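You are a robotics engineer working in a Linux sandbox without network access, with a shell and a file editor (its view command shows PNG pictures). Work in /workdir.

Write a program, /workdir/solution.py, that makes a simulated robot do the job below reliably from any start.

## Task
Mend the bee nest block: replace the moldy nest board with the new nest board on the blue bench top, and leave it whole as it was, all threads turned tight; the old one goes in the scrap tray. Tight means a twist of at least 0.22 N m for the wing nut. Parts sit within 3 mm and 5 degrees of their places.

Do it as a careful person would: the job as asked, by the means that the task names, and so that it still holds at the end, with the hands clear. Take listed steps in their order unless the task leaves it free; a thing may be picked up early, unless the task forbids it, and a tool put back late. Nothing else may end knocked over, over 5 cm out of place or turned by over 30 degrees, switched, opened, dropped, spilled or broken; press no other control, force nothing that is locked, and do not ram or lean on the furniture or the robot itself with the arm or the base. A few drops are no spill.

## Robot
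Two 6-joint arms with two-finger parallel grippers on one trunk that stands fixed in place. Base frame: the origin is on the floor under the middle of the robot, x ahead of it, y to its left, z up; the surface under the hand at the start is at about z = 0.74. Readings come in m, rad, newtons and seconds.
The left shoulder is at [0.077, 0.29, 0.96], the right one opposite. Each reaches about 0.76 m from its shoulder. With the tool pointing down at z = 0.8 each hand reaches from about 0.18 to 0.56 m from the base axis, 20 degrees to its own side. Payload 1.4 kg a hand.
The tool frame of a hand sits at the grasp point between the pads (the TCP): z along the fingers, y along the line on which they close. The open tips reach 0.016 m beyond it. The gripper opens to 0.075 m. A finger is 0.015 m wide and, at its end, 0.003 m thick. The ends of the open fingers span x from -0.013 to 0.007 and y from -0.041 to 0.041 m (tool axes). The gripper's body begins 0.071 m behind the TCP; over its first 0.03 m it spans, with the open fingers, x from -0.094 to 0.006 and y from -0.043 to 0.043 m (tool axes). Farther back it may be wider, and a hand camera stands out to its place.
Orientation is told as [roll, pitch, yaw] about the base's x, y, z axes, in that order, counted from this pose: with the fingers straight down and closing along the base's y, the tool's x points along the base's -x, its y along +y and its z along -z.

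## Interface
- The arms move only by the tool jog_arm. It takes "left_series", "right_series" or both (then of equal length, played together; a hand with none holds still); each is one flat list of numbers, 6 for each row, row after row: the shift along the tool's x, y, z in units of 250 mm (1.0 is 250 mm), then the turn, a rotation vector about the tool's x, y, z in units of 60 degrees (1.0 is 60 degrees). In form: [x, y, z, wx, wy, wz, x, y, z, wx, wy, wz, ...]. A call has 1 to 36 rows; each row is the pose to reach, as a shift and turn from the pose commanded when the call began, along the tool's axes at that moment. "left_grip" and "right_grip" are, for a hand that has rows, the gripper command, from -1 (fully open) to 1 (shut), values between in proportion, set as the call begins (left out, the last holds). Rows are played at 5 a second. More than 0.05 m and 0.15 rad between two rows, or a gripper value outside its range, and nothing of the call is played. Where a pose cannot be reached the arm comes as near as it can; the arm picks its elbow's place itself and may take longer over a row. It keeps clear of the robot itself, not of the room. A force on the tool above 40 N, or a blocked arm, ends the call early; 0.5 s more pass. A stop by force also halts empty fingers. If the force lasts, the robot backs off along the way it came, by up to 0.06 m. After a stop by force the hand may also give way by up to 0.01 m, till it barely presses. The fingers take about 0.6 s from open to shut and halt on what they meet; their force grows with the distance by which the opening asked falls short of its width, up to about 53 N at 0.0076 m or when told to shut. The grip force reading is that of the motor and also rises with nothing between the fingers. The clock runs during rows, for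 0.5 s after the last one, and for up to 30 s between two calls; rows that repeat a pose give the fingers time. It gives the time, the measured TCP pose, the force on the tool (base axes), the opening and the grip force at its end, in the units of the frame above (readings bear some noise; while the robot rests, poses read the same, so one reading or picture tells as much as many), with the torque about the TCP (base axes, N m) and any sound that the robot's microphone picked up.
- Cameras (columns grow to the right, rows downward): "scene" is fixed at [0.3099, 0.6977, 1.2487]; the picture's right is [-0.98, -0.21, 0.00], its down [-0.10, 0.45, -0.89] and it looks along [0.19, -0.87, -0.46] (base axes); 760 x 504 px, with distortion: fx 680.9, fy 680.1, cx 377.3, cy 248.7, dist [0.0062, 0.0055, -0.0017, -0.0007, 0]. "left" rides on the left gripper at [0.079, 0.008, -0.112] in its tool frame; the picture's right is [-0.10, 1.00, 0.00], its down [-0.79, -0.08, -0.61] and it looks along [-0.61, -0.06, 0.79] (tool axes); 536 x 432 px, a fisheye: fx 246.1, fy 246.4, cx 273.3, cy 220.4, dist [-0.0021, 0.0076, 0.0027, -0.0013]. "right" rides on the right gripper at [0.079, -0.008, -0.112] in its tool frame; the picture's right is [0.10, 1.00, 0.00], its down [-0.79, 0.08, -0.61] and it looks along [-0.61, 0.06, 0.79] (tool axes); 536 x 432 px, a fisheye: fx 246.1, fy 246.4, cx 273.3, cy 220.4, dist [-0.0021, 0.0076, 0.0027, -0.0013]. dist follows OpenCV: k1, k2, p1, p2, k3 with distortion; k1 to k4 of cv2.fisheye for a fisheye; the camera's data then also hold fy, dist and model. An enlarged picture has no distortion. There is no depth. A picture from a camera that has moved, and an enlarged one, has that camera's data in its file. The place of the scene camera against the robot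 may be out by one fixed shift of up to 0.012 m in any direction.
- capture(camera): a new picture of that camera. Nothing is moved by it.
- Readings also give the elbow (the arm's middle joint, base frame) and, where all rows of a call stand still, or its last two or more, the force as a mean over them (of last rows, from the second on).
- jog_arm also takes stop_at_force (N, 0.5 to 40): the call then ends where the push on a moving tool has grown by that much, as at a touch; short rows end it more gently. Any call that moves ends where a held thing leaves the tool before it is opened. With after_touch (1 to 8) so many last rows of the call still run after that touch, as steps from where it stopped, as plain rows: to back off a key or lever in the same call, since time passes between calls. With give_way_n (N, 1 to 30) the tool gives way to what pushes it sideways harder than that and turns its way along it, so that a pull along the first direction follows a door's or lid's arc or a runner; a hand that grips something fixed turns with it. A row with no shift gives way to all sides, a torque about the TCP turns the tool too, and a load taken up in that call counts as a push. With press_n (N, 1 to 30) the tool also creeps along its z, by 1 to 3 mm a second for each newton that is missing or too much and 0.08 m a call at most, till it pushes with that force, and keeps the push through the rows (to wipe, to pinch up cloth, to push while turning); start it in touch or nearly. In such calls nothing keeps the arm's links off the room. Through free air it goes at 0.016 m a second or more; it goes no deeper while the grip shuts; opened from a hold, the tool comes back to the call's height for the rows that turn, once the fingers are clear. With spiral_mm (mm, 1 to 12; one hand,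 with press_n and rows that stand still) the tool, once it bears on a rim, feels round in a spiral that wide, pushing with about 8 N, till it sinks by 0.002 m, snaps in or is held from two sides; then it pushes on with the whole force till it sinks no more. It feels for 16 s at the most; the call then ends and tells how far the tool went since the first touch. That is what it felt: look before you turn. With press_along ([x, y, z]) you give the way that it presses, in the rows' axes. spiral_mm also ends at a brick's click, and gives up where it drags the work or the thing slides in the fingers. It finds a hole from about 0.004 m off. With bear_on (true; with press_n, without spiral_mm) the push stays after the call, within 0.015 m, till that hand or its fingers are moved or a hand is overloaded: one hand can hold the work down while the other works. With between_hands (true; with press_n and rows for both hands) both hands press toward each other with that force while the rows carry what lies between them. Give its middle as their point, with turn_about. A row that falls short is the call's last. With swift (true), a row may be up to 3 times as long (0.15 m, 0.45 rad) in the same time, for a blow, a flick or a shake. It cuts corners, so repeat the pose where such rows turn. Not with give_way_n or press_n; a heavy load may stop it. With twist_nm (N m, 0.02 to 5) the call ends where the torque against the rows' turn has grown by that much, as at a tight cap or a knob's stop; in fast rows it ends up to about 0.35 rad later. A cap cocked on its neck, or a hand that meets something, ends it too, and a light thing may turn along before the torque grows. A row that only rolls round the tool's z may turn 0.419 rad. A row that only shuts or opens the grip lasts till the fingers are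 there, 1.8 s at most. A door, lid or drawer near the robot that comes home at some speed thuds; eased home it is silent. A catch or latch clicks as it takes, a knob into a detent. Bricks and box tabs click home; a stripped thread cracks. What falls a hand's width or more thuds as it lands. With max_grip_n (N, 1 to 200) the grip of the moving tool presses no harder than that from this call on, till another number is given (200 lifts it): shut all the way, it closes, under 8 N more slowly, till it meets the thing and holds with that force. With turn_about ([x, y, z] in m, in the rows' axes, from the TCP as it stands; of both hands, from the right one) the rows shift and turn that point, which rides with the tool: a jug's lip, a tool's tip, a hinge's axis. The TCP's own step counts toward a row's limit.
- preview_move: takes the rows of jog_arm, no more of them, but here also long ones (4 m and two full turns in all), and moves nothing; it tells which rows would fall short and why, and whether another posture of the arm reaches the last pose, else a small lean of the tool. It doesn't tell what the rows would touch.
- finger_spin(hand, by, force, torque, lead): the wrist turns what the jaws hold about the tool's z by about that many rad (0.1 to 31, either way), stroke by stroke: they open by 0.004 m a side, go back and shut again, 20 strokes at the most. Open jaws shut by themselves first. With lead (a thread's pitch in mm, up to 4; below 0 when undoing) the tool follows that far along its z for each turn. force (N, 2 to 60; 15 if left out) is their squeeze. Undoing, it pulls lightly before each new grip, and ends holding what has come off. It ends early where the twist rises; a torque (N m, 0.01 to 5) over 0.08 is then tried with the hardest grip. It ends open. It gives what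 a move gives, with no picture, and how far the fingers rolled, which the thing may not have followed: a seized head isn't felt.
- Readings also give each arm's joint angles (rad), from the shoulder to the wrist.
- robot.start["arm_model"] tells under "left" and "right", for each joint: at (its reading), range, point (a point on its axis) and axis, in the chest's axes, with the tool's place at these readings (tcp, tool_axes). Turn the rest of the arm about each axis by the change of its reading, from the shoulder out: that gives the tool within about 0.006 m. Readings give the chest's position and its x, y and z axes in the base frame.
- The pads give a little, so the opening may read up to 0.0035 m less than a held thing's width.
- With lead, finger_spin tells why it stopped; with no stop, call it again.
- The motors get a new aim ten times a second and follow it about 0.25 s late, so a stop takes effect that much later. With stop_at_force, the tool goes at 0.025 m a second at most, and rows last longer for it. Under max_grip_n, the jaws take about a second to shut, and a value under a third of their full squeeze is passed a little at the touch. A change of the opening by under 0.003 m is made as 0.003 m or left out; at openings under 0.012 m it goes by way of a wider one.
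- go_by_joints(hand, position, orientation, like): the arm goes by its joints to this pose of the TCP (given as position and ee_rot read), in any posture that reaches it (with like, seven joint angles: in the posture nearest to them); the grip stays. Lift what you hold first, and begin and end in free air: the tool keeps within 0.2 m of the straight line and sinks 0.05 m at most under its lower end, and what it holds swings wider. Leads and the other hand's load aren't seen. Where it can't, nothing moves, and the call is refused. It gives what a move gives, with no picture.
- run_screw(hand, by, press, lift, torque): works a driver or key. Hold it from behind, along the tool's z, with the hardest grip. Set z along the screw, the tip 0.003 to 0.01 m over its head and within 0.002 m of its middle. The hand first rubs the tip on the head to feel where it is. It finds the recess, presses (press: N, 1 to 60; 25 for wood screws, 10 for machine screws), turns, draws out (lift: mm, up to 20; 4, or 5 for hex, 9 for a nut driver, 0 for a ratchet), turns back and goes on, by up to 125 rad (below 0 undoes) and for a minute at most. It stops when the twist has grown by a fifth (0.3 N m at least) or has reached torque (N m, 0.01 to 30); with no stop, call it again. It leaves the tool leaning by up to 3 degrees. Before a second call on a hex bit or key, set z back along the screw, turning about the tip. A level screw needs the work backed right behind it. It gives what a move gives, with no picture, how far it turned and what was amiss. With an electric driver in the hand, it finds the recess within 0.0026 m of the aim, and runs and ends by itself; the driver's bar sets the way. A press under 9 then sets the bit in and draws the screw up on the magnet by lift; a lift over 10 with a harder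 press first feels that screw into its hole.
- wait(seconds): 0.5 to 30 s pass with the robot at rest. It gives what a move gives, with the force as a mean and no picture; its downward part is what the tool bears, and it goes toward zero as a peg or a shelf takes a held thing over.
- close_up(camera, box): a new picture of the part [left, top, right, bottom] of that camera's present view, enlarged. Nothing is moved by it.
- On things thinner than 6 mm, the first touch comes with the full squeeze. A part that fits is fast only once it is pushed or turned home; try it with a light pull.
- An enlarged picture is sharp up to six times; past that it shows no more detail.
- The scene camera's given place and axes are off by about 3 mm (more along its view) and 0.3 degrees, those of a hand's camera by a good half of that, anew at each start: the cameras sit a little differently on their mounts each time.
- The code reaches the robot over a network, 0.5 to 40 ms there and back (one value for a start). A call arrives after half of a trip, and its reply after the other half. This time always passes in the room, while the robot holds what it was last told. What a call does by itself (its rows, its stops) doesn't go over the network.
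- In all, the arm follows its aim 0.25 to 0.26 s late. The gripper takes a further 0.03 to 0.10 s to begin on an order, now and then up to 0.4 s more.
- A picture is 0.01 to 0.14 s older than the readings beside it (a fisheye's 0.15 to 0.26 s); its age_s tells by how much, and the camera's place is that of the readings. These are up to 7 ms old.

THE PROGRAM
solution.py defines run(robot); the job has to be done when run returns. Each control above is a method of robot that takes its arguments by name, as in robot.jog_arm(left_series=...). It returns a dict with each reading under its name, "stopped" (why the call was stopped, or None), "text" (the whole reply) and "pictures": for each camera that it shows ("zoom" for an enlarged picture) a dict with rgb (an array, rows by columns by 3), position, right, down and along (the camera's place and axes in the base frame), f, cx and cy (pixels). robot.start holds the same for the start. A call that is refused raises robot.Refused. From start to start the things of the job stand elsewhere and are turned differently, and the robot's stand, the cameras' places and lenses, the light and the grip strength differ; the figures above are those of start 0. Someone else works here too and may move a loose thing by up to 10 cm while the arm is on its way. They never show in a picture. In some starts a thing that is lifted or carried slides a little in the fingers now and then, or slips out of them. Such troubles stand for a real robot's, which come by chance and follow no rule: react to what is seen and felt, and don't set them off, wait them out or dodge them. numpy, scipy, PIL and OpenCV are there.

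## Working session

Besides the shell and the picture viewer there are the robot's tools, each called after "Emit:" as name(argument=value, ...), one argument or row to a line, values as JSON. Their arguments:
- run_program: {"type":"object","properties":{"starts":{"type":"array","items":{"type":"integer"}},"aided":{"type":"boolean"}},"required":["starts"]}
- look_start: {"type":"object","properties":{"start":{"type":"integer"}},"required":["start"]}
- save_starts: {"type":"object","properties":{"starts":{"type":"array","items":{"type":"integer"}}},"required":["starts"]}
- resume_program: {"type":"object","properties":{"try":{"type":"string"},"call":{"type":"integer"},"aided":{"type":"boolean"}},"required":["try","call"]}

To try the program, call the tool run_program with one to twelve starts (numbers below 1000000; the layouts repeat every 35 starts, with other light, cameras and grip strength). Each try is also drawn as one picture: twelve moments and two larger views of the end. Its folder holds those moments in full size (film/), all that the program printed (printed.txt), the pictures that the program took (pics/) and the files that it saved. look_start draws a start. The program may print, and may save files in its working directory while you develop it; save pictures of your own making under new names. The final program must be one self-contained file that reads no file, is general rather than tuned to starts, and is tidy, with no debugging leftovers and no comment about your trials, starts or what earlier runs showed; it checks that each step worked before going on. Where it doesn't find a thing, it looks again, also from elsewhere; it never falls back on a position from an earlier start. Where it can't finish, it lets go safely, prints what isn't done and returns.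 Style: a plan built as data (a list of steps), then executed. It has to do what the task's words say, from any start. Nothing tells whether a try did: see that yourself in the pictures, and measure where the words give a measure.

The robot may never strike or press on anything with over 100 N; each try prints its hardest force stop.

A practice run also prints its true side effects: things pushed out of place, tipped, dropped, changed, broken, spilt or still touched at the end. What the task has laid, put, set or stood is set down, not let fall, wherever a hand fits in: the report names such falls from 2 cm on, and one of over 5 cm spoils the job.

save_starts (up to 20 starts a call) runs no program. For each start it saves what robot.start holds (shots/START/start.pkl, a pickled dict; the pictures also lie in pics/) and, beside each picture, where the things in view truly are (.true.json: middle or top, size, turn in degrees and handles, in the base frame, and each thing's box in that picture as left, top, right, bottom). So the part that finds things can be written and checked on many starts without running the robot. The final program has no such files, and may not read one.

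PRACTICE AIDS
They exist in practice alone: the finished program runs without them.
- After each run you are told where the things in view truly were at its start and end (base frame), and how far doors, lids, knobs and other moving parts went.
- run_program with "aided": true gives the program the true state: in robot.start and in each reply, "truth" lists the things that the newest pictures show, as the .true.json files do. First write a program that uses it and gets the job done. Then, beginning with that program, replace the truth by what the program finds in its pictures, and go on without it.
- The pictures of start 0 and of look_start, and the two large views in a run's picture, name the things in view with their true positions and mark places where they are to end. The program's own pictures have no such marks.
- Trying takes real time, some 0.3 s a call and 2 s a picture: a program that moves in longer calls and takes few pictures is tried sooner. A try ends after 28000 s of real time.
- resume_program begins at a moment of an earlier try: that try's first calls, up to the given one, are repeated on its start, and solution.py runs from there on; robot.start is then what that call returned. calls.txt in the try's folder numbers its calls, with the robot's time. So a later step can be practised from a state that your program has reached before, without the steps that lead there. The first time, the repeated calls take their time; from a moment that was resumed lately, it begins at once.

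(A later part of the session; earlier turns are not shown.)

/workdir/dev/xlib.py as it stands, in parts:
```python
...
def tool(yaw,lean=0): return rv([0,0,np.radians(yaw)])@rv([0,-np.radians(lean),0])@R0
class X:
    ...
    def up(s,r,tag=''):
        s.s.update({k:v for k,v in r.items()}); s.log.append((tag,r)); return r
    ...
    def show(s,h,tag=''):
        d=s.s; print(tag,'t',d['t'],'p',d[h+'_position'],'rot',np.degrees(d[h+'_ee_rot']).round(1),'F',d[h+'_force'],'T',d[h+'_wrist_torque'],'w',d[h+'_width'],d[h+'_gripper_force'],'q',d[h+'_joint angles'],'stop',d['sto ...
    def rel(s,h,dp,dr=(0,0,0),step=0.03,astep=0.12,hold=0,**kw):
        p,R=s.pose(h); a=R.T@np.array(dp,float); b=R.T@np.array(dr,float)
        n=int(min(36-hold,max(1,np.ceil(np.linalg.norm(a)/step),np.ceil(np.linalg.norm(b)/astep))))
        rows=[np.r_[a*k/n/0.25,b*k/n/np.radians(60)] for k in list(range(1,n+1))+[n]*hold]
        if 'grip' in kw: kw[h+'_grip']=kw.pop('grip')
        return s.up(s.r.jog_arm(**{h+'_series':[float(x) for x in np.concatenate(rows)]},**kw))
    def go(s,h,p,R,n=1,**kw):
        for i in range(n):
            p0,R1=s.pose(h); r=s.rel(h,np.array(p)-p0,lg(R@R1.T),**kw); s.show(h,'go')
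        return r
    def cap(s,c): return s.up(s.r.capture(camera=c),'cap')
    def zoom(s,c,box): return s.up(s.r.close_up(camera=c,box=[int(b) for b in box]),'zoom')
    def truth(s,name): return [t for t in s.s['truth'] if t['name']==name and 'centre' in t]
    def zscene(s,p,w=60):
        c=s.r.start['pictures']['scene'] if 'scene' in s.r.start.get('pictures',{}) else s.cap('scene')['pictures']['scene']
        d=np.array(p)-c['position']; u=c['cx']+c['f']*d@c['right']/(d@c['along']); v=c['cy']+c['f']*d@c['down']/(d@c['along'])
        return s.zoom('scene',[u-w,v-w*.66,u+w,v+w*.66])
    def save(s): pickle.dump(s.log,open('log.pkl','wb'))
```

Emit:
run_program(
  starts=[21],
  aided=true,
)

```text
start 21: the program ran to its end; ended at 6 s after 12 calls; force stops 0; side effects: none; picture: runs/005_start21/film.png
truly, at the start (base frame, m): nest board middle [0.355, 0.085, 0.769], turned -30.0 degrees; nest board middle [0.355, 0.085, 0.784], turned -30.0 degrees; nest board middle [0.348, 0.283, 0.747], turned -56.0 degrees; nest board middle [0.355, 0.085, 0.814], turned -30.0 degrees; nest board middle [0.355, 0.085, 0.829], turned -30.0 degrees; roof board middle [0.355, 0.085, 0.845], turned -30.0 degrees; wing nut middle [0.326, 0.035, 0.862], turned -30.0 degrees; wing nut middle [0.384, 0.135, 0.862], turned -30.0 degrees; moldy nest board middle [0.355, 0.085, 0.799], turned -30.0 degrees; scrap tray top [0.456, -0.143, 0.744], turned -89.0 degrees; nest block foot middle [0.355, 0.085, 0.804], turned -30.0 degrees; scrap tray middle [0.456, -0.143, 0.751], turned -89.0 degrees; escape cone middle [0.22, -0.35, 0.766], turned -90.0 degrees; short batten middle [0.407, -0.377, 0.749], turned 0.0 degrees; escape cone middle [0.22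, -0.42, 0.766], turned -90.0 degrees; leaflet middle [0.695, 0.115, 0.873], turned -85.0 degrees
truly, at the end (base frame, m): nest board middle [0.355, 0.085, 0.769], turned -30.0 degrees; nest board middle [0.355, 0.085, 0.784], turned -30.0 degrees; nest board middle [0.348, 0.283, 0.747], turned -56.0 degrees; nest board middle [0.355, 0.085, 0.814], turned -30.0 degrees; nest board middle [0.355, 0.085, 0.829], turned -30.0 degrees; roof board middle [0.355, 0.085, 0.845], turned -30.0 degrees; wing nut middle [0.326, 0.035, 0.862], turned -30.0 degrees; wing nut middle [0.384, 0.135, 0.862], turned -30.0 degrees; moldy nest board middle [0.355, 0.085, 0.799], turned -30.0 degrees; scrap tray top [0.456, -0.143, 0.744], turned -89.0 degrees; nest block foot middle [0.355, 0.085, 0.804], turned -30.0 degrees; leaflet middle [0.695, 0.115, 0.873], turned -85.0 degrees; scrap tray middle [0.456, -0.143, 0.751], turned -89.0 degrees; escape cone middle [0.22, -0.35, 0.766], turned -90.0 degrees; short batten middle [0.407, -0.377, 0.749], turned 0.0 degrees; escape cone middle [0.22, -0.42, 0.766], turned -90.0 degrees
[0.384 0.135 0.862]
go t 1.6 p [0.3803, 0.1372, 0.9312] rot [ -0.2   0.3 -29.2] F [-3.1, 2.2, -1.1] T [-0.01, 0.04, 0.03] w 0.0749 0.0 q [0.473, 0.529, 0.0, 1.349, 1.271, 1.567, -0.037] stop None
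go t 2.3 p [0.386, 0.1345, 0.9306] rot [ -0.2  -0.1 -30. ] F [-3.5, 1.5, -1.0] T [-0.03, -0.03, 0.05] w 0.0749 0.0 q [0.473, 0.546, 0.0, 1.323, 1.271, 1.567, -0.051] stop None
go t 3.0 p [0.3862, 0.1339, 0.9307] rot [  0.   -0.3 -30.1] F [0.4, 0.1, 0.1] T [-0.05, 0.05, -0.01] w 0.0749 0.0 q [0.476, 0.545, 0.0, 1.323, 1.267, 1.571, -0.049] stop None
t: 3.0
left_position: [0.3862, 0.1339, 0.9307]
left_ee_rot: [0.0, -0.005, -0.525]
left_force: [0.4, 0.1, 0.1]
left_wrist_torque: [-0.05, 0.05, -0.01]
left_width: 0.0749
left_gripper_force: 0.0
left_joint angles: [0.476, 0.545, 0.0, 1.323, 1.267, 1.571, -0.049]
left_elbow: [0.199, 0.228, 1.186]
right_position: [0.2651, -0.0692, 1.0004]
right_ee_rot: [-0.001, -0.007, 0.005]
right_force: [-0.8, 0.6, -0.7]
right_wrist_torque: [0.01, 0.01, 0.01]
right_width: 0.0749
right_gripper_force: 0.1
right_joint angles: [0.75, 0.258, 0.0, 1.45, 1.428, 1.576, 0.745]
right_elbow: [0.1241, -0.2402, 1.2152]
left joints allow a turn about the tool's z of: [2.094, -2.094]
chest position: [0.0, 0.0, 0.9598]
chest axes: [[1.0, 0.0, 0.0], [0.0, 1.0, 0.0], [0.0, 0.0, 1.0]]
dict_keys(['stopped', 'text', 't', 'left_position', 'left_ee_rot', 'left_force', 'left_wrist_torque', 'left_width', 'left_gripper_force', 'left_joint angles', 'left_elbow', 'right_position', 'right_ee_rot', 'right_force', 'right_wrist_torque', 'right_width', 'right_gripper_force', 'right_joint angles', 'right_elbow', "left joints allow a turn about the tool's z of", 'chest position', 'chest axes', 'truth', 'pictures']) dict_keys([])
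go t 4.2 p [0.3855, 0.1345, 0.898] rot [  0.   -0.7 -30.1] F [-2.7, 0.9, -0.4] T [-0.03, 0.0, 0.07] w 0.0749 0.0 q [0.476, 0.552, 0.0, 1.443, 1.134, 1.569, -0.051] stop None
go t 4.9 p [0.3842, 0.1349, 0.895] rot [  0.2  -0.2 -30.3] F [0.1, -0.5, 1.3] T [-0.03, -0.01, 0.02] w 0.0749 0.1 q [0.478, 0.557, 0.0, 1.449, 1.133, 1.574, -0.049] stop None
go t 5.6 p [0.3838, 0.135, 0.8945] rot [  0.2   0.  -30.3] F [-1.4, 0.9, 0.9] T [-0.01, -0.03, 0.0] w 0.0749 0.1 q [0.478, 0.559, 0.0, 1.449, 1.134, 1.574, -0.049] stop None
```

```bash
cd /workdir; cat > dev/mm.py <<'E'
#!/usr/bin/env python3
# montage: mm.py cols height files...
import sys,cv2,numpy as np,os
cols=int(sys.argv[1]); H=int(sys.argv[2]); I=[]
for f in sys.argv[3:]:
    im=cv2.imread(f); im=cv2.resize(im,(int(im.shape[1]*H/im.shape[0]),H),interpolation=cv2.INTER_AREA)
    cv2.putText(im,os.path.basename(f)[:-4][:40],(3,16),0,0.55,(0,255,0),1,cv2.LINE_AA); I.append(im)
rows=[np.hstack(I[i:i+cols]) for i in range(0,len(I),cols)]
W=max(r.shape[1] for r in rows)
cv2.imwrite('/workdir/dev/v.png',np.vstack([np.pad(r,((0,0),(0,W-r.shape[1]),(0,0))) for r in rows]))
E
chmod +x dev/mm.py; ls runs/005_start21 runs/005_start21/pics; dev/mm.py 3 432 $(ls runs/005_start21/pics/*.png | grep -v 000_)
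```

```text
runs/005_start21:
calls.txt
film
film.png
log.pkl
pics
printed.txt
solution.py

runs/005_start21/pics:
000_left.json
000_left.png
000_right.json
000_right.png
000_scene.json
000_scene.png
004_left.json
004_left.png
005_zoom.json
005_zoom.png
006_zoom.json
006_zoom.png
011_left.json
011_left.png
012_zoom.json
012_zoom.png
013_zoom.json
013_zoom.png
```

View /workdir/dev/v.png

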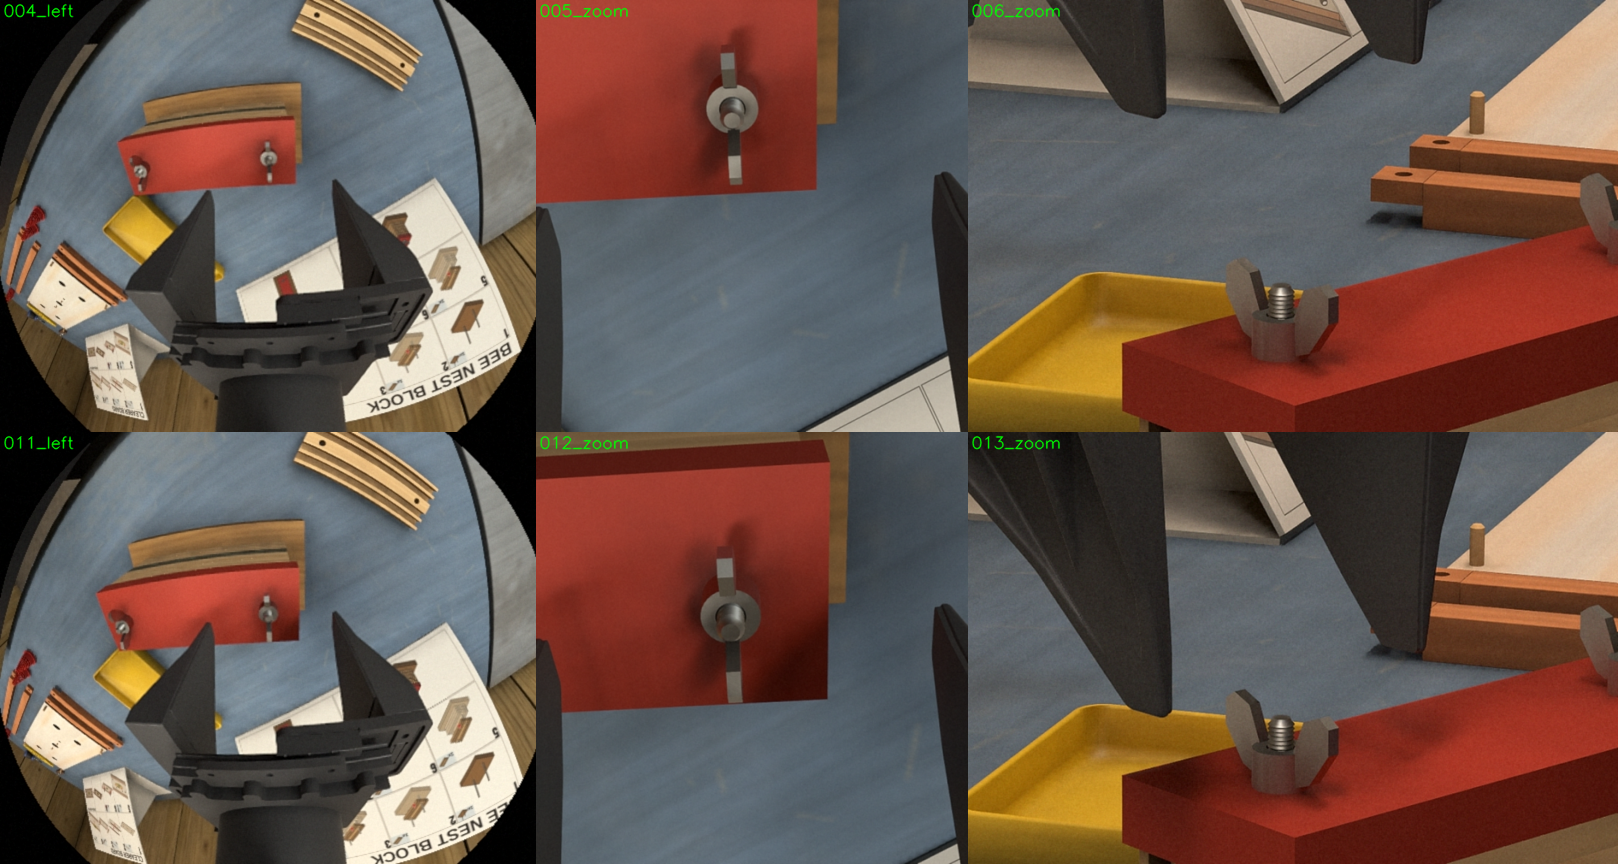

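```bash
cd /workdir; cat > dev/e2.py <<'E'
def run(robot):
    x=X(robot); h='left'
    x.cap('scene')
    x.rel(h,[0,0,0],grip=0.2)
    n=np.array([0.384,0.135,0.862])
    x.go(h,[n[0],n[1],0.874],tool(-30),3)
    x.zoom(h,[210,130,340,260]); x.zscene(n+[0,0,0.02])
    x.rel(h,[0,0,0],grip=1,max_grip_n=20,hold=4); x.show(h,'shut')
    x.zoom(h,[210,130,340,260]); x.zscene(n+[0,0,0.02])
    for by in (-1.5,-3.14,-6.28):
        r=x.up(robot.finger_spin(hand=h,by=by,force=30,lead=-1.0)); print(r['text'])
        x.zoom(h,[210,130,340,260]); x.zscene(n+[0,0,0.02]); print(x.truth('wing nut'),x.truth('nest block foot'))
    x.save()
E
cat dev/xlib.py dev/e2.py > solution.py
```

```text
(no output)
```

Emit:
resume_program(
  try="005_start21",
  call=9,
  aided=true,
)

```text
start 21: the program ran to its end; ended at 103 s after 24 calls; force stops 0; side effects: nest nut is still touched; picture: runs/006_start21/film.png
truly, at the start (base frame, m): nest board middle [0.355, 0.085, 0.769], turned -30.0 degrees; nest board middle [0.355, 0.085, 0.784], turned -30.0 degrees; nest board middle [0.348, 0.283, 0.747], turned -56.0 degrees; nest board middle [0.355, 0.085, 0.814], turned -30.0 degrees; nest board middle [0.355, 0.085, 0.829], turned -30.0 degrees; roof board middle [0.355, 0.085, 0.845], turned -30.0 degrees; wing nut middle [0.326, 0.035, 0.862], turned -30.0 degrees; wing nut middle [0.384, 0.135, 0.862], turned -30.0 degrees; moldy nest board middle [0.355, 0.085, 0.799], turned -30.0 degrees; scrap tray top [0.456, -0.143, 0.744], turned -89.0 degrees; nest block foot middle [0.355, 0.085, 0.804], turned -30.0 degrees; scrap tray middle [0.456, -0.143, 0.751], turned -89.0 degrees; escape cone middle [0.22, -0.35, 0.766], turned -90.0 degrees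; short batten middle [0.407, -0.377, 0.749], turned 0.0 degrees; escape cone middle [0.22, -0.42, 0.766], turned -90.0 degrees; leaflet middle [0.695, 0.115, 0.873], turned -85.0 degrees
truly, at the end (base frame, m): nest board middle [0.359, 0.085, 0.769], turned -31.0 degrees; nest board middle [0.359, 0.085, 0.784], turned -31.0 degrees; nest board middle [0.348, 0.283, 0.747], turned -56.0 degrees; nest board middle [0.359, 0.085, 0.814], turned -31.0 degrees; nest board middle [0.359, 0.085, 0.829], turned -31.0 degrees; roof board middle [0.359, 0.085, 0.845], turned -31.0 degrees; wing nut middle [0.329, 0.035, 0.862], turned -31.0 degrees; wing nut middle [0.389, 0.134, 0.863], turned 91.0 degrees; moldy nest board middle [0.359, 0.085, 0.799], turned -31.0 degrees; scrap tray top [0.456, -0.143, 0.744], turned -89.0 degrees; nest block foot middle [0.359, 0.085, 0.804], turned -31.0 degrees; leaflet middle [0.695, 0.115, 0.873], turned -85.0 degrees; scrap tray middle [0.456, -0.143, 0.751], turned -89.0 degrees; escape cone middle [0.22, -0.35, 0.766], turned -90.0 degrees; short batten middle [0.407, -0.377, 0.749], turned 0.0 degrees; escape cone middle [0.22, -0.42, 0.766], turned -90.0 degrees
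804], 'size': [0.1, 0.19, 0.129], 'yaw': -30.0, 'tilt': 0, 'foot_top_z': [0.74, 0.869]}]
t: 50.9
left_position: [0.3833, 0.1278, 0.8711]
left_ee_rot: [0.012, 0.019, 1.311]
left_force: [3.1, -2.3, 0.0]
left_wrist_torque: [-0.01, -0.06, -0.07]
left_width: 0.0119
left_gripper_force: 29.4
left_joint angles: [0.36, 0.414, 0.0, 1.766, 0.972, 1.552, 1.672]
left_elbow: [0.1781, 0.256, 1.2021]
right_position: [0.265, -0.0691, 1.0003]
right_ee_rot: [-0.001, -0.007, 0.005]
right_force: [-0.4, 0.1, -0.4]
right_wrist_torque: [0.01, 0.01, -0.01]
right_width: 0.0749
right_gripper_force: 0.1
right_joint angles: [0.752, 0.258, 0.0, 1.45, 1.428, 1.576, 0.745]
right_elbow: [0.1241, -0.2402, 1.2152]
chest position: [0.0, 0.0, 0.9598]
chest axes: [[1.0, 0.0, 0.0], [0.0, 1.0, 0.0], [0.0, 0.0, 1.0]]
fingers rolled: -1.082
strokes: 3
stopped: the arm has no room for the strokes
[{'name': 'wing nut', 'centre': [0.327, 0.035, 0.862], 'size': [0.034, 0.013, 0.019], 'yaw': -30.0, 'tilt': 0, 'foot_top_z': [0.853, 0.872]}, {'name': 'wing nut', 'centre': [0.386, 0.135, 0.863], 'size': [0.034, 0.013, 0.019], 'yaw': 93.0, 'tilt': 0, 'foot_top_z': [0.853, 0.872]}] [{'name': 'nest block foot', 'centre': [0.356, 0.085, 0.804], 'size': [0.1, 0.19, 0.129], 'yaw': -30.0, 'tilt': 0, 'foot_top_z': [0.74, 0.869]}]
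t: 102.7
left_position: [0.3866, 0.1328, 0.8729]
left_ee_rot: [0.017, 0.014, 1.569]
left_force: [1.4, -1.2, 1.0]
left_wrist_torque: [0.06, -0.05, -0.05]
left_width: 0.0119
left_gripper_force: 29.9
left_joint angles: [0.351, 0.377, 0.0, 1.81, 0.965, 1.552, 1.92]
left_elbow: [0.1699, 0.2599, 1.2049]
right_position: [0.265, -0.0691, 1.0003]
right_ee_rot: [-0.001, -0.007, 0.005]
right_force: [1.0, -0.5, 0.8]
right_wrist_torque: [-0.03, -0.03, -0.02]
right_width: 0.0749
right_gripper_force: 0.0
right_joint angles: [0.752, 0.258, 0.0, 1.45, 1.428, 1.576, 0.745]
right_elbow: [0.1241, -0.2402, 1.2152]
chest position: [0.0, 0.0, 0.9598]
chest axes: [[1.0, 0.0, 0.0], [0.0, 1.0, 0.0], [0.0, 0.0, 1.0]]
fingers rolled: -1.728
strokes: 5
stopped: the arm has no room for the strokes
[{'name': 'wing nut', 'centre': [0.329, 0.035, 0.862], 'size': [0.034, 0.013, 0.019], 'yaw': -31.0, 'tilt': 0, 'foot_top_z': [0.853, 0.872]}, {'name': 'wing nut', 'centre': [0.389, 0.134, 0.863], 'size': [0.034, 0.013, 0.019], 'yaw': 91.0, 'tilt': 0, 'foot_top_z': [0.853, 0.872]}] [{'name': 'nest block foot', 'centre': [0.359, 0.085, 0.804], 'size': [0.1, 0.19, 0.129], 'yaw': -31.0, 'tilt': 0, 'foot_top_z': [0.74, 0.869]}]
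```

```bash
cd /workdir; grep -v -E '^(right|chest)' runs/006_start21/printed.txt | head -30 | cut -c1-250; cat runs/006_start21/calls.txt | tail -16; dev/mm.py 4 330 $(ls runs/006_start21/pics/*zoom.png | tail -10)
```

```text
go t 7.5 p [0.3836, 0.1347, 0.8772] rot [  0.1   0.1 -30.2] F [0.4, 0.1, 1.4] T [0.02, 0.0, 0.01] w 0.0297 0.1 q [0.478, 0.576, 0.0, 1.492, 1.075, 1.573, -0.049] stop None
go t 8.2 p [0.3837, 0.1356, 0.8739] rot [  0.1   0.1 -30. ] F [-0.4, -0.2, 0.5] T [-0.01, 0.03, 0.01] w 0.0297 0.0 q [0.476, 0.578, 0.0, 1.501, 1.063, 1.573, -0.047] stop None
go t 8.9 p [0.3835, 0.1349, 0.8727] rot [  0.1   0.2 -30.2] F [1.2, -1.2, 1.2] T [0.0, 0.0, 0.02] w 0.0297 0.1 q [0.478, 0.581, 0.0, 1.501, 1.063, 1.573, -0.047] stop None
shut t 11.7 p [0.3832, 0.1336, 0.8697] rot [ -0.3   0.  -29.8] F [-0.6, 0.4, -0.1] T [0.0, -0.01, 0.0] w 0.0123 15.9 q [0.478, 0.581, 0.0, 1.513, 1.047, 1.566, -0.044] stop None
t: 18.5
left_position: [0.382, 0.1325, 0.87]
left_ee_rot: [0.007, 0.009, 0.962]
left_force: [2.0, -0.2, 0.9]
left_mean force: [1.99, -1.18, 1.52]
left_wrist_torque: [0.04, 0.03, -0.02]
left_width: 0.0199
left_gripper_force: 0.1
left_joint angles: [0.36, 0.457, 0.0, 1.705, 0.988, 1.566, 1.321]
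left_elbow: [0.1882, 0.2521, 1.1971]
fingers rolled: -1.501
strokes: 2
[{'name': 'wing nut', 'centre': [0.326, 0.035, 0.862], 'size': [0.034, 0.013, 0.019], 'yaw': -30.0, 'tilt': 0, 'foot_top_z': [0.853, 0.872]}, {'name': 'wing nut', 'centre': [0.384, 0.135, 0.862], 'size': [0.034, 0.013, 0.019], 'yaw': 52.0, 'tilt': 0,
t: 50.9
left_position: [0.3833, 0.1278, 0.8711]
left_ee_rot: [0.012, 0.019, 1.311]
left_force: [3.1, -2.3, 0.0]
left_wrist_torque: [-0.01, -0.06, -0.07]
left_width: 0.0119
left_gripper_force: 29.4
left_joint angles: [0.36, 0.414, 0.0, 1.766, 0.972, 1.552, 1.672]
left_elbow: [0.1781, 0.256, 1.2021]
fingers rolled: -1.082
strokes: 3
stopped: the arm has no room for the strokes
[{'name': 'wing nut', 'centre': [0.327, 0.035, 0.862], 'size': [0.034, 0.013, 0.019], 'yaw': -30.0, 'tilt': 0, 'foot_top_z': [0.853, 0.872]}, {'name': 'wing nut', 'centre': [0.386, 0.135, 0.863], 'size': [0.034, 0.013, 0.019], 'yaw': 93.0, 'tilt': 0,
18 11.7 s jog_arm
19 11.7 s close_up
20 11.7 s capture
21 11.8 s close_up
22 18.5 s finger_spin
23 18.5 s close_up
24 18.6 s capture
25 18.6 s close_up
26 50.9 s finger_spin
27 50.9 s close_up
28 51.0 s capture
29 51.0 s close_up
30 102.7 s finger_spin
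31 102.7 s close_up
32 102.7 s capture
33 102.7 s close_up
```

View /workdir/dev/v.png

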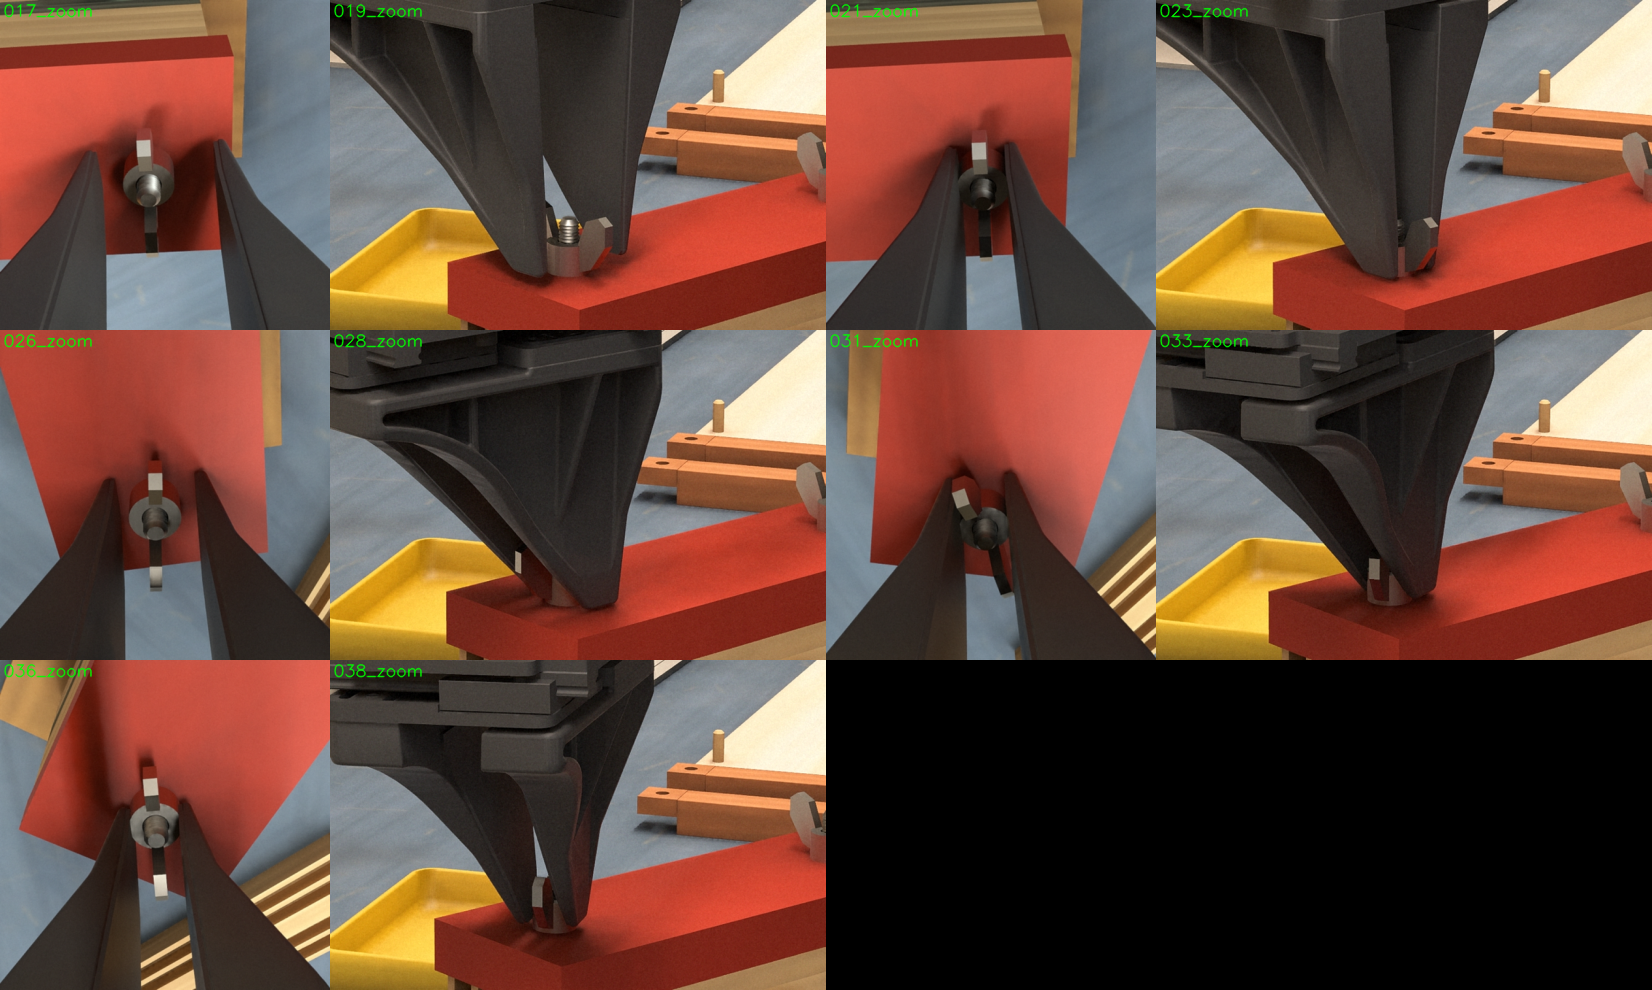

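```bash
cd /workdir; cat > dev/e3.py <<'E'
def gv(w): return 1-2*w/0.075
def roll(x,h,ang,dz=0,lead=0,**kw):
    n=int(np.ceil(abs(ang)/0.3)); rows=[np.zeros(6)]*lead+[np.array([0,0,-dz*k/n/0.25,0,0,-ang*k/n/np.radians(60)]) for k in range(1,n+1)]
    if 'grip' in kw: kw[h+'_grip']=kw.pop('grip')
    return x.up(x.r.jog_arm(**{h+'_series':[float(v) for v in np.concatenate(rows)]},**kw))
def tr(x):
    n=x.truth('wing nut'); f=x.truth('nest block foot')
    print('   TRUE',[(t['centre'],t['yaw'],t['tilt']) for t in n+f])
def run(robot):
    x=X(robot); h='left'
    x.cap('scene')
    x.rel(h,[0,0,0],grip=0.2)
    n=np.array([0.384,0.135,0.862])
    x.go(h,[n[0],n[1],0.874],tool(-30),2)
    roll(x,h,np.radians(90),lead=6,grip=1,max_grip_n=25); x.show(h,'turn'); tr(x)
    z0=0.862
    for k in range(30):
        roll(x,h,-np.pi,lead=3,grip=gv(0.048)); x.show(h,'back'); tr(x)
        t=[t for t in x.truth('wing nut') if t['centre'][1]>0.085][0]
        yaw=(t['yaw']+120+90)%180-90-120
        x.go(h,np.array(t['centre'])+[0,0,0.012],tool(yaw),1)
        roll(x,h,np.pi,dz=0.0006,lead=6,grip=1,max_grip_n=10); x.show(h,'turn'); tr(x)
        if k%3==0: x.zscene(n+[0,0,0.01],40)
        t=[t for t in x.truth('wing nut') if t['centre'][1]>0.085][0]
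        if t['centre'][2]>0.8765: break
    x.zscene(n+[0,0,0.01],40); x.zoom(h,[230,140,320,230]);
    x.save()
E
cat dev/xlib.py dev/e3.py > solution.py
```

```text
(no output)
```

Emit:
resume_program(
  try="005_start21",
  call=9,
  aided=true,
)

```text
start 21: the program ran to its end; ended at 305 s after 118 calls; force stops 0; side effects: nest foot was pushed out of place; nest nut is still touched; picture: runs/007_start21/film.png
truly, at the start (base frame, m): nest board middle [0.355, 0.085, 0.769], turned -30.0 degrees; nest board middle [0.355, 0.085, 0.784], turned -30.0 degrees; nest board middle [0.348, 0.283, 0.747], turned -56.0 degrees; nest board middle [0.355, 0.085, 0.814], turned -30.0 degrees; nest board middle [0.355, 0.085, 0.829], turned -30.0 degrees; roof board middle [0.355, 0.085, 0.845], turned -30.0 degrees; wing nut middle [0.326, 0.035, 0.862], turned -30.0 degrees; wing nut middle [0.384, 0.135, 0.862], turned -30.0 degrees; moldy nest board middle [0.355, 0.085, 0.799], turned -30.0 degrees; scrap tray top [0.456, -0.143, 0.744], turned -89.0 degrees; nest block foot middle [0.355, 0.085, 0.804], turned -30.0 degrees; scrap tray middle [0.456, -0.143, 0.751], turned -89.0 degrees; escape cone middle [0.22, -0.35, 0.766], turned -90.0 degrees; short batten middle [0.407, -0.377, 0.749], turned 0.0 degrees; escape cone middle [0.22, -0.42, 0.766], turned -90.0 degrees; leaflet middle [0.695, 0.115, 0.873], turned -85.0 degrees
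truly, at the end (base frame, m): nest board middle [0.539, 0.321, 0.769], turned 111.0 degrees; nest board middle [0.539, 0.321, 0.784], turned 111.0 degrees; nest board middle [0.295, 0.32, 0.747], turned -44.0 degrees; nest board middle [0.539, 0.321, 0.814], turned 111.0 degrees; nest board middle [0.539, 0.321, 0.829], turned 111.0 degrees; roof board middle [0.539, 0.321, 0.845], turned 111.0 degrees; wing nut middle [0.593, 0.342, 0.862], turned 98.0 degrees; wing nut middle [0.485, 0.301, 0.868], turned 10.0 degrees; moldy nest board middle [0.539, 0.321, 0.799], turned 111.0 degrees; scrap tray top [0.456, -0.143, 0.744], turned -89.0 degrees; nest block foot middle [0.539, 0.321, 0.804], turned 111.0 degrees; leaflet middle [0.736, 0.11, 0.873], turned -95.0 degrees; frame feeder middle [0.45, 0.582, 0.795], turned -90.0 degrees; mini frame middle [0.45, 0.628, 0.795], turned -90.0 degrees; scrap tray middle [0.456, -0.143, 0.751], turned -89.0 degrees; mini frame middle [0.45, 0.673, 0.795], turned -90.0 degrees
.9] F [0.3, 0.6, 0.5] T [0.05, 0.03, -0.02] w 0.0126 7.6 q [0.014, 1.222, 0.0, 0.347, 1.487, 1.583, -1.592] stop None
   TRUE [([0.592, 0.34, 0.862], 97.0, 0), ([0.484, 0.299, 0.868], 10.0, 0), ([0.538, 0.32, 0.804], 111.0, 0)]
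back t 283.9 p [0.5896, 0.3355, 0.8717] rot [   2.7    2.1 -117.8] F [3.9, -0.3, 1.6] T [0.0, 0.02, 0.03] w 0.0476 0.1 q [0.01, 1.005, 0.0, 0.773, 1.306, 1.581, -2.047] stop None
   TRUE [([0.592, 0.34, 0.862], 97.0, 0), ([0.484, 0.299, 0.868], 10.0, 0), ([0.538, 0.32, 0.804], 111.0, 0)]
go t 285.2 p [0.5933, 0.3393, 0.8776] rot [   3.3    1.2 -100.9] F [-4.1, -0.3, -0.4] T [-0.03, -0.1, -0.05] w 0.0476 0.0 q [0.01, 1.192, 0.0, 0.384, 1.506, 1.581, -1.751] stop None
turn t 289.5 p [0.592, 0.3396, 0.8739] rot [  3.4   1.2 -97.8] F [-0.3, 0.3, -0.6] T [0.0, 0.08, -0.05] w 0.0123 8.6 q [0.012, 1.194, 0.0, 0.393, 1.492, 1.583, -1.696] stop None
   TRUE [([0.59, 0.341, 0.862], 98.0, 0), ([0.482, 0.299, 0.868], 11.0, 0), ([0.536, 0.32, 0.804], 111.0, 0)]
back t 291.2 p [0.5859, 0.336, 0.8712] rot [   1.1    1.3 -117.8] F [5.1, -0.3, 1.5] T [0.0, 0.08, 0.03] w 0.0483 0.0 q [0.009, 1.033, 0.0, 0.717, 1.361, 1.583, -2.047] stop None
   TRUE [([0.59, 0.341, 0.862], 98.0, 0), ([0.482, 0.299, 0.868], 11.0, 0), ([0.536, 0.32, 0.804], 111.0, 0)]
go t 292.6 p [0.59, 0.3397, 0.8743] rot [   2.4    1.1 -100.5] F [-1.8, -0.2, -1.0] T [0.0, -0.12, 0.0] w 0.0483 0.2 q [0.01, 1.189, 0.0, 0.4, 1.506, 1.581, -1.745] stop None
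turn t 297.1 p [0.5917, 0.34, 0.874] rot [  3.4   1.1 -96.9] F [-7.2, -0.6, -0.6] T [-0.03, -0.29, -0.04] w 0.0123 6.7 q [0.01, 1.206, 0.0, 0.368, 1.506, 1.583, -1.681] stop None
   TRUE [([0.59, 0.342, 0.862], 98.0, 0), ([0.482, 0.299, 0.868], 11.0, 0), ([0.536, 0.321, 0.804], 111.0, 0)]
back t 299.4 p [0.5938, 0.3397, 0.8746] rot [  3.9   1.1 -96.8] F [-0.4, -0.3, 0.0] T [0.01, 0.02, 0.02] w 0.0483 0.0 q [0.012, 1.208, 0.0, 0.365, 1.499, 1.583, -1.679] stop None
   TRUE [([0.59, 0.342, 0.862], 98.0, 0), ([0.482, 0.299, 0.868], 11.0, 0), ([0.536, 0.321, 0.804], 111.0, 0)]
go t 300.3 p [0.5959, 0.3391, 0.8773] rot [  5.1   1.  -93.9] F [-4.1, -0.6, 0.1] T [0.0, -0.09, -0.06] w 0.0483 0.1 q [0.012, 1.22, 0.0, 0.332, 1.501, 1.583, -1.627] stop None
turn t 304.7 p [0.5967, 0.3402, 0.8746] rot [  5.4   0.9 -91.6] F [-0.5, -0.3, -0.9] T [0.08, 0.06, -0.04] w 0.0123 12.9 q [0.01, 1.237, 0.0, 0.304, 1.506, 1.583, -1.59] stop None
   TRUE [([0.593, 0.342, 0.862], 98.0, 0), ([0.485, 0.301, 0.868], 10.0, 0), ([0.539, 0.321, 0.804], 111.0, 0)]
```

```bash
cd /workdir; cut -c1-200 runs/007_start21/printed.txt | grep -v '^go' | sed -e 's/ q \[.*\] stop/ stop/' | head -70
```

```text
turn t 11.9 p [0.3827, 0.1324, 0.8705] rot [ 0.3  0.3 58.9] F [1.8, -0.9, 2.8] T [-0.12, -0.06, -0.06] w 0.0123 21.5 stop None
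   TRUE [([0.326, 0.035, 0.862], -30.0, 0), ([0.384, 0.136, 0.862], 44.0, 0), ([0.355, 0.086, 0.804], -30.0, 0)]
back t 15.4 p [0.3877, 0.1424, 0.871] rot [  -0.5    1.7 -118.6] F [3.5, -1.8, 2.1] T [-0.03, -0.02, 0.06] w 0.0479 0.0 stop None
   TRUE [([0.326, 0.035, 0.862], -30.0, 0), ([0.385, 0.136, 0.862], 43.0, 0), ([0.355, 0.085, 0.804], -30.0, 0)]
turn t 22.9 p [0.3821, 0.1326, 0.8711] rot [ 0.2  0.4 40.6] F [1.6, 1.4, 1.4] T [-0.07, -0.07, -0.03] w 0.0123 12.4 stop None
   TRUE [([0.326, 0.035, 0.862], -29.0, 0), ([0.383, 0.136, 0.863], -154.0, 0), ([0.354, 0.085, 0.804], -29.0, 0)]
back t 26.4 p [0.3823, 0.1335, 0.8711] rot [  -0.1   -0.9 -137.1] F [0.3, 0.2, 0.5] T [-0.07, -0.04, 0.03] w 0.0479 0.1 stop None
   TRUE [([0.326, 0.035, 0.862], -30.0, 0), ([0.383, 0.136, 0.863], -154.0, 0), ([0.355, 0.085, 0.804], -30.0, 0)]
turn t 34.0 p [0.3803, 0.1351, 0.8731] rot [ 0.8  0.3 27.6] F [1.3, 1.0, 0.8] T [-0.12, -0.09, -0.09] w 0.0123 12.4 stop None
   TRUE [([0.325, 0.035, 0.862], -28.0, 0), ([0.38, 0.138, 0.863], 13.0, 0), ([0.352, 0.086, 0.804], -28.0, 0)]
back t 37.5 p [0.3792, 0.1301, 0.8735] rot [   0.    -0.8 -150.9] F [-1.5, -0.3, -0.2] T [0.05, -0.05, 0.03] w 0.0483 0.1 stop None
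   TRUE [([0.325, 0.035, 0.862], -28.0, 0), ([0.38, 0.138, 0.863], 13.0, 0), ([0.352, 0.086, 0.804], -28.0, 0)]
turn t 44.6 p [0.3795, 0.1352, 0.8733] rot [ 1.1 -0.2 26.9] F [1.4, 2.9, 1.3] T [-0.1, -0.04, -0.06] w 0.0123 7.7 stop None
   TRUE [([0.325, 0.035, 0.862], -27.0, 0), ([0.378, 0.138, 0.864], -168.0, 0), ([0.351, 0.086, 0.804], -27.0, 0)]
back t 48.1 p [0.3786, 0.1296, 0.8744] rot [  -0.1   -0.5 -151.1] F [0.2, -1.0, 0.4] T [0.03, 0.01, 0.0] w 0.0483 0.0 stop None
   TRUE [([0.325, 0.035, 0.862], -27.0, 0), ([0.378, 0.138, 0.864], -168.0, 0), ([0.351, 0.086, 0.804], -27.0, 0)]
turn t 55.4 p [0.3786, 0.1342, 0.8741] rot [ 0.8 -0.3 27.2] F [3.5, 0.6, 0.8] T [-0.05, 0.03, -0.04] w 0.0123 12.2 stop None
   TRUE [([0.324, 0.034, 0.862], -27.0, 0), ([0.377, 0.137, 0.864], 13.0, 0), ([0.351, 0.086, 0.804], -27.0, 0)]
back t 58.9 p [0.3779, 0.1288, 0.8748] rot [   0.    -0.3 -151.4] F [2.8, -1.9, -0.5] T [0.04, -0.01, 0.01] w 0.0483 0.1 stop None
   TRUE [([0.324, 0.034, 0.862], -27.0, 0), ([0.377, 0.137, 0.864], 13.0, 0), ([0.351, 0.086, 0.804], -27.0, 0)]
turn t 65.9 p [0.3757, 0.1339, 0.8743] rot [ 1.4 -0.1 26.4] F [2.5, 0.6, -0.1] T [-0.1, 0.0, -0.1] w 0.0123 12.9 stop None
   TRUE [([0.323, 0.033, 0.862], -26.0, 0), ([0.374, 0.137, 0.865], -168.0, 0), ([0.349, 0.085, 0.804], -26.0, 0)]
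back t 69.5 p [0.3771, 0.1274, 0.8751] rot [  -0.2   -0.4 -151.9] F [1.5, -1.7, -0.2] T [0.0, 0.01, 0.0] w 0.0483 0.1 stop None
   TRUE [([0.323, 0.033, 0.862], -26.0, 0), ([0.374, 0.137, 0.865], -168.0, 0), ([0.349, 0.085, 0.804], -26.0, 0)]
turn t 76.5 p [0.3738, 0.133, 0.875] rot [ 1.6  0.  26.6] F [1.4, 1.2, -0.1] T [-0.06, 0.03, -0.07] w 0.0126 7.1 stop None
   TRUE [([0.323, 0.032, 0.862], -26.0, 0), ([0.374, 0.137, 0.865], 11.0, 0), ([0.348, 0.085, 0.804], -26.0, 0)]
back t 80.0 p [0.3767, 0.126, 0.8759] rot [  -0.1   -0.2 -152.2] F [1.7, -2.2, -0.6] T [0.02, -0.03, 0.06] w 0.0483 0.1 stop None
   TRUE [([0.323, 0.032, 0.862], -26.0, 0), ([0.374, 0.137, 0.865], 11.0, 0), ([0.348, 0.085, 0.804], -26.0, 0)]
turn t 87.2 p [0.3747, 0.1339, 0.8757] rot [ 1.3 -0.1 26.6] F [3.5, -0.8, -0.2] T [-0.05, 0.06, -0.05] w 0.0123 12.0 stop None
   TRUE [([0.323, 0.032, 0.862], -26.0, 0), ([0.373, 0.136, 0.866], -168.0, 0), ([0.348, 0.084, 0.804], -26.0, 0)]
back t 90.7 p [0.3767, 0.1266, 0.877] rot [  -0.1   -0.2 -152.2] F [1.6, -1.4, -0.6] T [0.04, -0.01, 0.06] w 0.0483 0.0 stop None
   TRUE [([0.323, 0.032, 0.862], -26.0, 0), ([0.373, 0.136, 0.866], -168.0, 0), ([0.348, 0.084, 0.804], -26.0, 0)]
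turn t 98.2 p [0.374, 0.1325, 0.8764] rot [ 1.4 -0.2 26.4] F [3.4, 0.0, 0.1] T [0.01, 0.05, -0.07] w 0.0123 12.4 stop None
   TRUE [([0.323, 0.031, 0.862], -26.0, 0), ([0.374, 0.135, 0.866], 11.0, 0), ([0.348, 0.083, 0.804], -26.0, 0)]
back t 101.7 p [0.3763, 0.1261, 0.8773] rot [  -0.2    0.  -152.3] F [2.3, -2.2, -0.1] T [0.01, 0.0, 0.05] w 0.0483 0.1 stop None
   TRUE [([0.323, 0.031, 0.862], -26.0, 0), ([0.374, 0.135, 0.866], 11.0, 0), ([0.348, 0.083, 0.804], -26.0, 0)]
turn t 108.7 p [0.3734, 0.1316, 0.8773] rot [ 1.4 -0.2 26.2] F [2.7, -0.7, 0.4] T [-0.06, 0.06, -0.09] w 0.0123 12.6 stop None
   TRUE [([0.323, 0.03, 0.862], -26.0, 0), ([0.373, 0.135, 0.867], -169.0, 0), ([0.348, 0.082, 0.804], -26.0, 0)]
back t 112.2 p [0.3755, 0.1255, 0.8787] rot [  -0.3    0.1 -152.1] F [1.2, -2.1, 0.6] T [0.03, 0.01, 0.01] w 0.0483 0.0 stop None
   TRUE [([0.323, 0.03, 0.862], -26.0, 0), ([0.373, 0.135, 0.867], -169.0, 0), ([0.348, 0.082, 0.804], -26.0, 0)]
turn t 119.2 p [0.3736, 0.1317, 0.8782] rot [ 1.5 -0.5 25.8] F [4.2, -0.8, 0.5] T [0.02, 0.03, -0.02] w 0.0123 6.8 stop None
   TRUE [([0.323, 0.03, 0.862], -26.0, 0), ([0.373, 0.134, 0.867], 10.0, 0), ([0.348, 0.082, 0.804], -26.0, 0)]
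back t 122.9 p [0.3747, 0.1248, 0.8792] rot [  -0.4    0.3 -152.6] F [3.1, -1.2, -0.8] T [0.02, 0.01, -0.01] w 0.0483 0.0 stop None
   TRUE [([0.323, 0.03, 0.862], -26.0, 0), ([0.373, 0.134, 0.867], 10.0, 0), ([0.348, 0.082, 0.804], -26.0, 0)]
turn t 130.3 p [0.372, 0.1311, 0.8787] rot [ 1.4 -0.6 25.8] F [-0.5, 0.6, -0.6] T [-0.05, -0.04, -0.06] w 0.0123 13.1 stop None
   TRUE [([0.322, 0.029, 0.862], -25.0, 0), ([0.372, 0.134, 0.868], -169.0, 0), ([0.347, 0.081, 0.804], -25.0, 0)]
back t 133.8 p [0.3729, 0.1245, 0.8794] rot [  -0.4    0.5 -152.8] F [2.6, -2.7, 0.4] T [-0.01, 0.05, -0.02] w 0.0479 0.0 stop None
   TRUE [([0.322, 0.029, 0.862], -25.0, 0), ([0.372, 0.134, 0.868], -169.0, 0), ([0.347, 0.081, 0.804], -25.0, 0)]
turn t 140.9 p [0.3709, 0.1307, 0.8793] rot [ 1.6 -0.2 25.9] F [3.7, -0.8, -0.5] T [0.03, 0.04, -0.04] w 0.0123 12.3 stop None
   TRUE [([0.322, 0.028, 0.862], -25.0, 0), ([0.37, 0.133, 0.868], 11.0, 1), ([0.346, 0.081, 0.804], -25.0, 0)]
back t 144.4 p [0.3731, 0.1247, 0.8803] rot [  -0.7    0.3 -152.8] F [2.2, -2.2, -0.3] T [0.03, 0.02, 0.04] w 0.0479 0.0 stop None
   TRUE [([0.322, 0.028, 0.862], -25.0, 0), ([0.37, 0.133, 0.868], 11.0, 0), ([0.346, 0.081, 0.804], -25.0, 0)]
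turn t 151.4 p [0.3692, 0.1278, 0.8796] rot [ 1.8 -0.6 23.8] F [3.8, -0.9, 1.0] T [0.12, 0.08, -0.29] w 0.0136 15.6 stop None
   TRUE [([0.327, 0.023, 0.862], -21.0, 0), ([0.369, 0.131, 0.868], 180.0, 0), ([0.348, 0.077, 0.804], -22.0, 0)]
back t 155.0 p [0.3735, 0.1237, 0.8811] rot [  -0.6    0.4 -153. ] F [1.1, -1.8, -0.3] T [0.01, 0.03, 0.0] w 0.0476 0.0 stop None
   TRUE [([0.327, 0.023, 0.862], -21.0, 0), ([0.369, 0.131, 0.868], 180.0, 0), ([0.348, 0.077, 0.804], -21.0, 0)]
turn t 162.0 p [0.374, 0.1204, 0.8802] rot [-0.4 -1.1 23.9] F [3.4, -1.3, 1.4] T [0.02, -0.05, -0.33] w 0.0154 9.5 stop None
   TRUE [([0.427, 0.228, 0.862], 154.0, 0), ([0.376, 0.124, 0.868], -5.0, 0), ([0.401, 0.176, 0.804], 154.0, 0)]
back t 165.7 p [0.3719, 0.1218, 0.8822] rot [  -0.2    0.4 -153.3] F [0.9, -1.8, -0.2] T [0.04, 0.0, 0.04] w 0.0483 0.0 stop None
   TRUE [([0.427, 0.228, 0.862], 154.0, 0), ([0.376, 0.124, 0.868], -5.0, 0), ([0.401, 0.176, 0.804], 154.0, 0)]
turn t 173.1 p [0.3694, 0.1227, 0.8813] rot [ 0.8 -0.4 23.8] F [2.8, -1.4, 0.3] T [0.07, 0.07, -0.26] w 0.0189 13.0 stop None
   TRUE [([0.288, 0.041, 0.862], -42.0, 0), ([0.366, 0.126, 0.868], 159.0, 0), ([0.327, 0.083, 0.804], -42.0, 0)]
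back t 176.6 p [0.3721, 0.1215, 0.8824] rot [  -0.4    0.6 -153.6] F [-0.3, -0.7, -0.8] T [-0.03, -0.03, 0.03] w 0.0479 0.1 stop None
   TRUE [([0.288, 0.041, 0.862], -42.0, 0), ([0.366, 0.126, 0.868], 159.0, 0), ([0.327, 0.083, 0.804], -42.0, 0)]
turn t 182.6 p [0.3721, 0.1193, 0.882] rot [-0.1 -0.8 23.9] F [3.6, -2.1, -0.2] T [0.09, 0.03, -0.26] w 0.0262 10.1 stop None
   TRUE [([0.457, 0.206, 0.862], 136.0, 0), ([0.376, 0.123, 0.868], -23.0, 0), ([0.417, 0.164, 0.804], 136.0, 0)]
back t 186.6 p [0.3713, 0.1231, 0.8823] rot [  -0.4    1.1 -153.5] F [3.0, -1.7, -0.7] T [-0.02, 0.02, 0.03] w 0.0483 0.1 stop None
   TRUE [([0.456, 0.207, 0.862], 136.0, 0), ([0.376, 0.123, 0.868], -26.0, 0), ([0.416, 0.165, 0.804], 136.0, 0)]
turn t 197.0 p [0.4635, 0.1925, 0.8805] rot [ -0.2   4.  108.9] F [4.5, -3.8, 2.4] T [-0.02, -0.01, -0.03] w 0.0024 10.3 stop None
   TRUE [([0.53, 0.302, 0.862], 142.0, 0), ([0.458, 0.211, 0.868], 111.0, 1), ([0.494, 0.256, 0.804], 142.0, 0)]
```

```bash
cd /workdir; awk '$2>129 && $2<156' runs/007_start21/calls.txt; cat > dev/e4.py <<'E'
def gv(w): return 1-2*w/0.075
def roll(x,h,ang,dz=0,lead=0,**kw):
    n=int(np.ceil(abs(ang)/0.3)); rows=[np.zeros(6)]*lead+[np.array([0,0,-dz*k/n/0.25,0,0,-ang*k/n/np.radians(60)]) for k in range(1,n+1)]
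    if 'grip' in kw: kw[h+'_grip']=kw.pop('grip')
    return x.up(x.r.jog_arm(**{h+'_series':[float(v) for v in np.concatenate(rows)]},**kw))
def tr(x):
    n=x.truth('wing nut'); f=x.truth('nest block foot')
    print('   TRUE',[(t['centre'],t['yaw'],t['tilt']) for t in n+f])
def run(robot):
    x=X(robot); h='left'
    x.cap('scene'); tr(x)
    n=np.array([0.37,0.133,0.868])
    x.zoom(h,[230,140,320,230])
    for k in range(8):
        x.rel(h,[0,0,0.003]); x.show(h,'up'); tr(x)
    x.zoom(h,[230,140,320,230]); x.zscene(n+[0,0,0.01],40)
    x.save()
E
cat dev/xlib.py dev/e4.py > solution.py
```

```text
55 130.3 s jog_arm
56 133.8 s jog_arm
57 134.6 s jog_arm
58 140.9 s jog_arm
59 144.4 s jog_arm
60 145.1 s jog_arm
61 151.4 s jog_arm
62 151.4 s capture
63 151.4 s close_up
64 155.0 s jog_arm
65 155.7 s jog_arm
```

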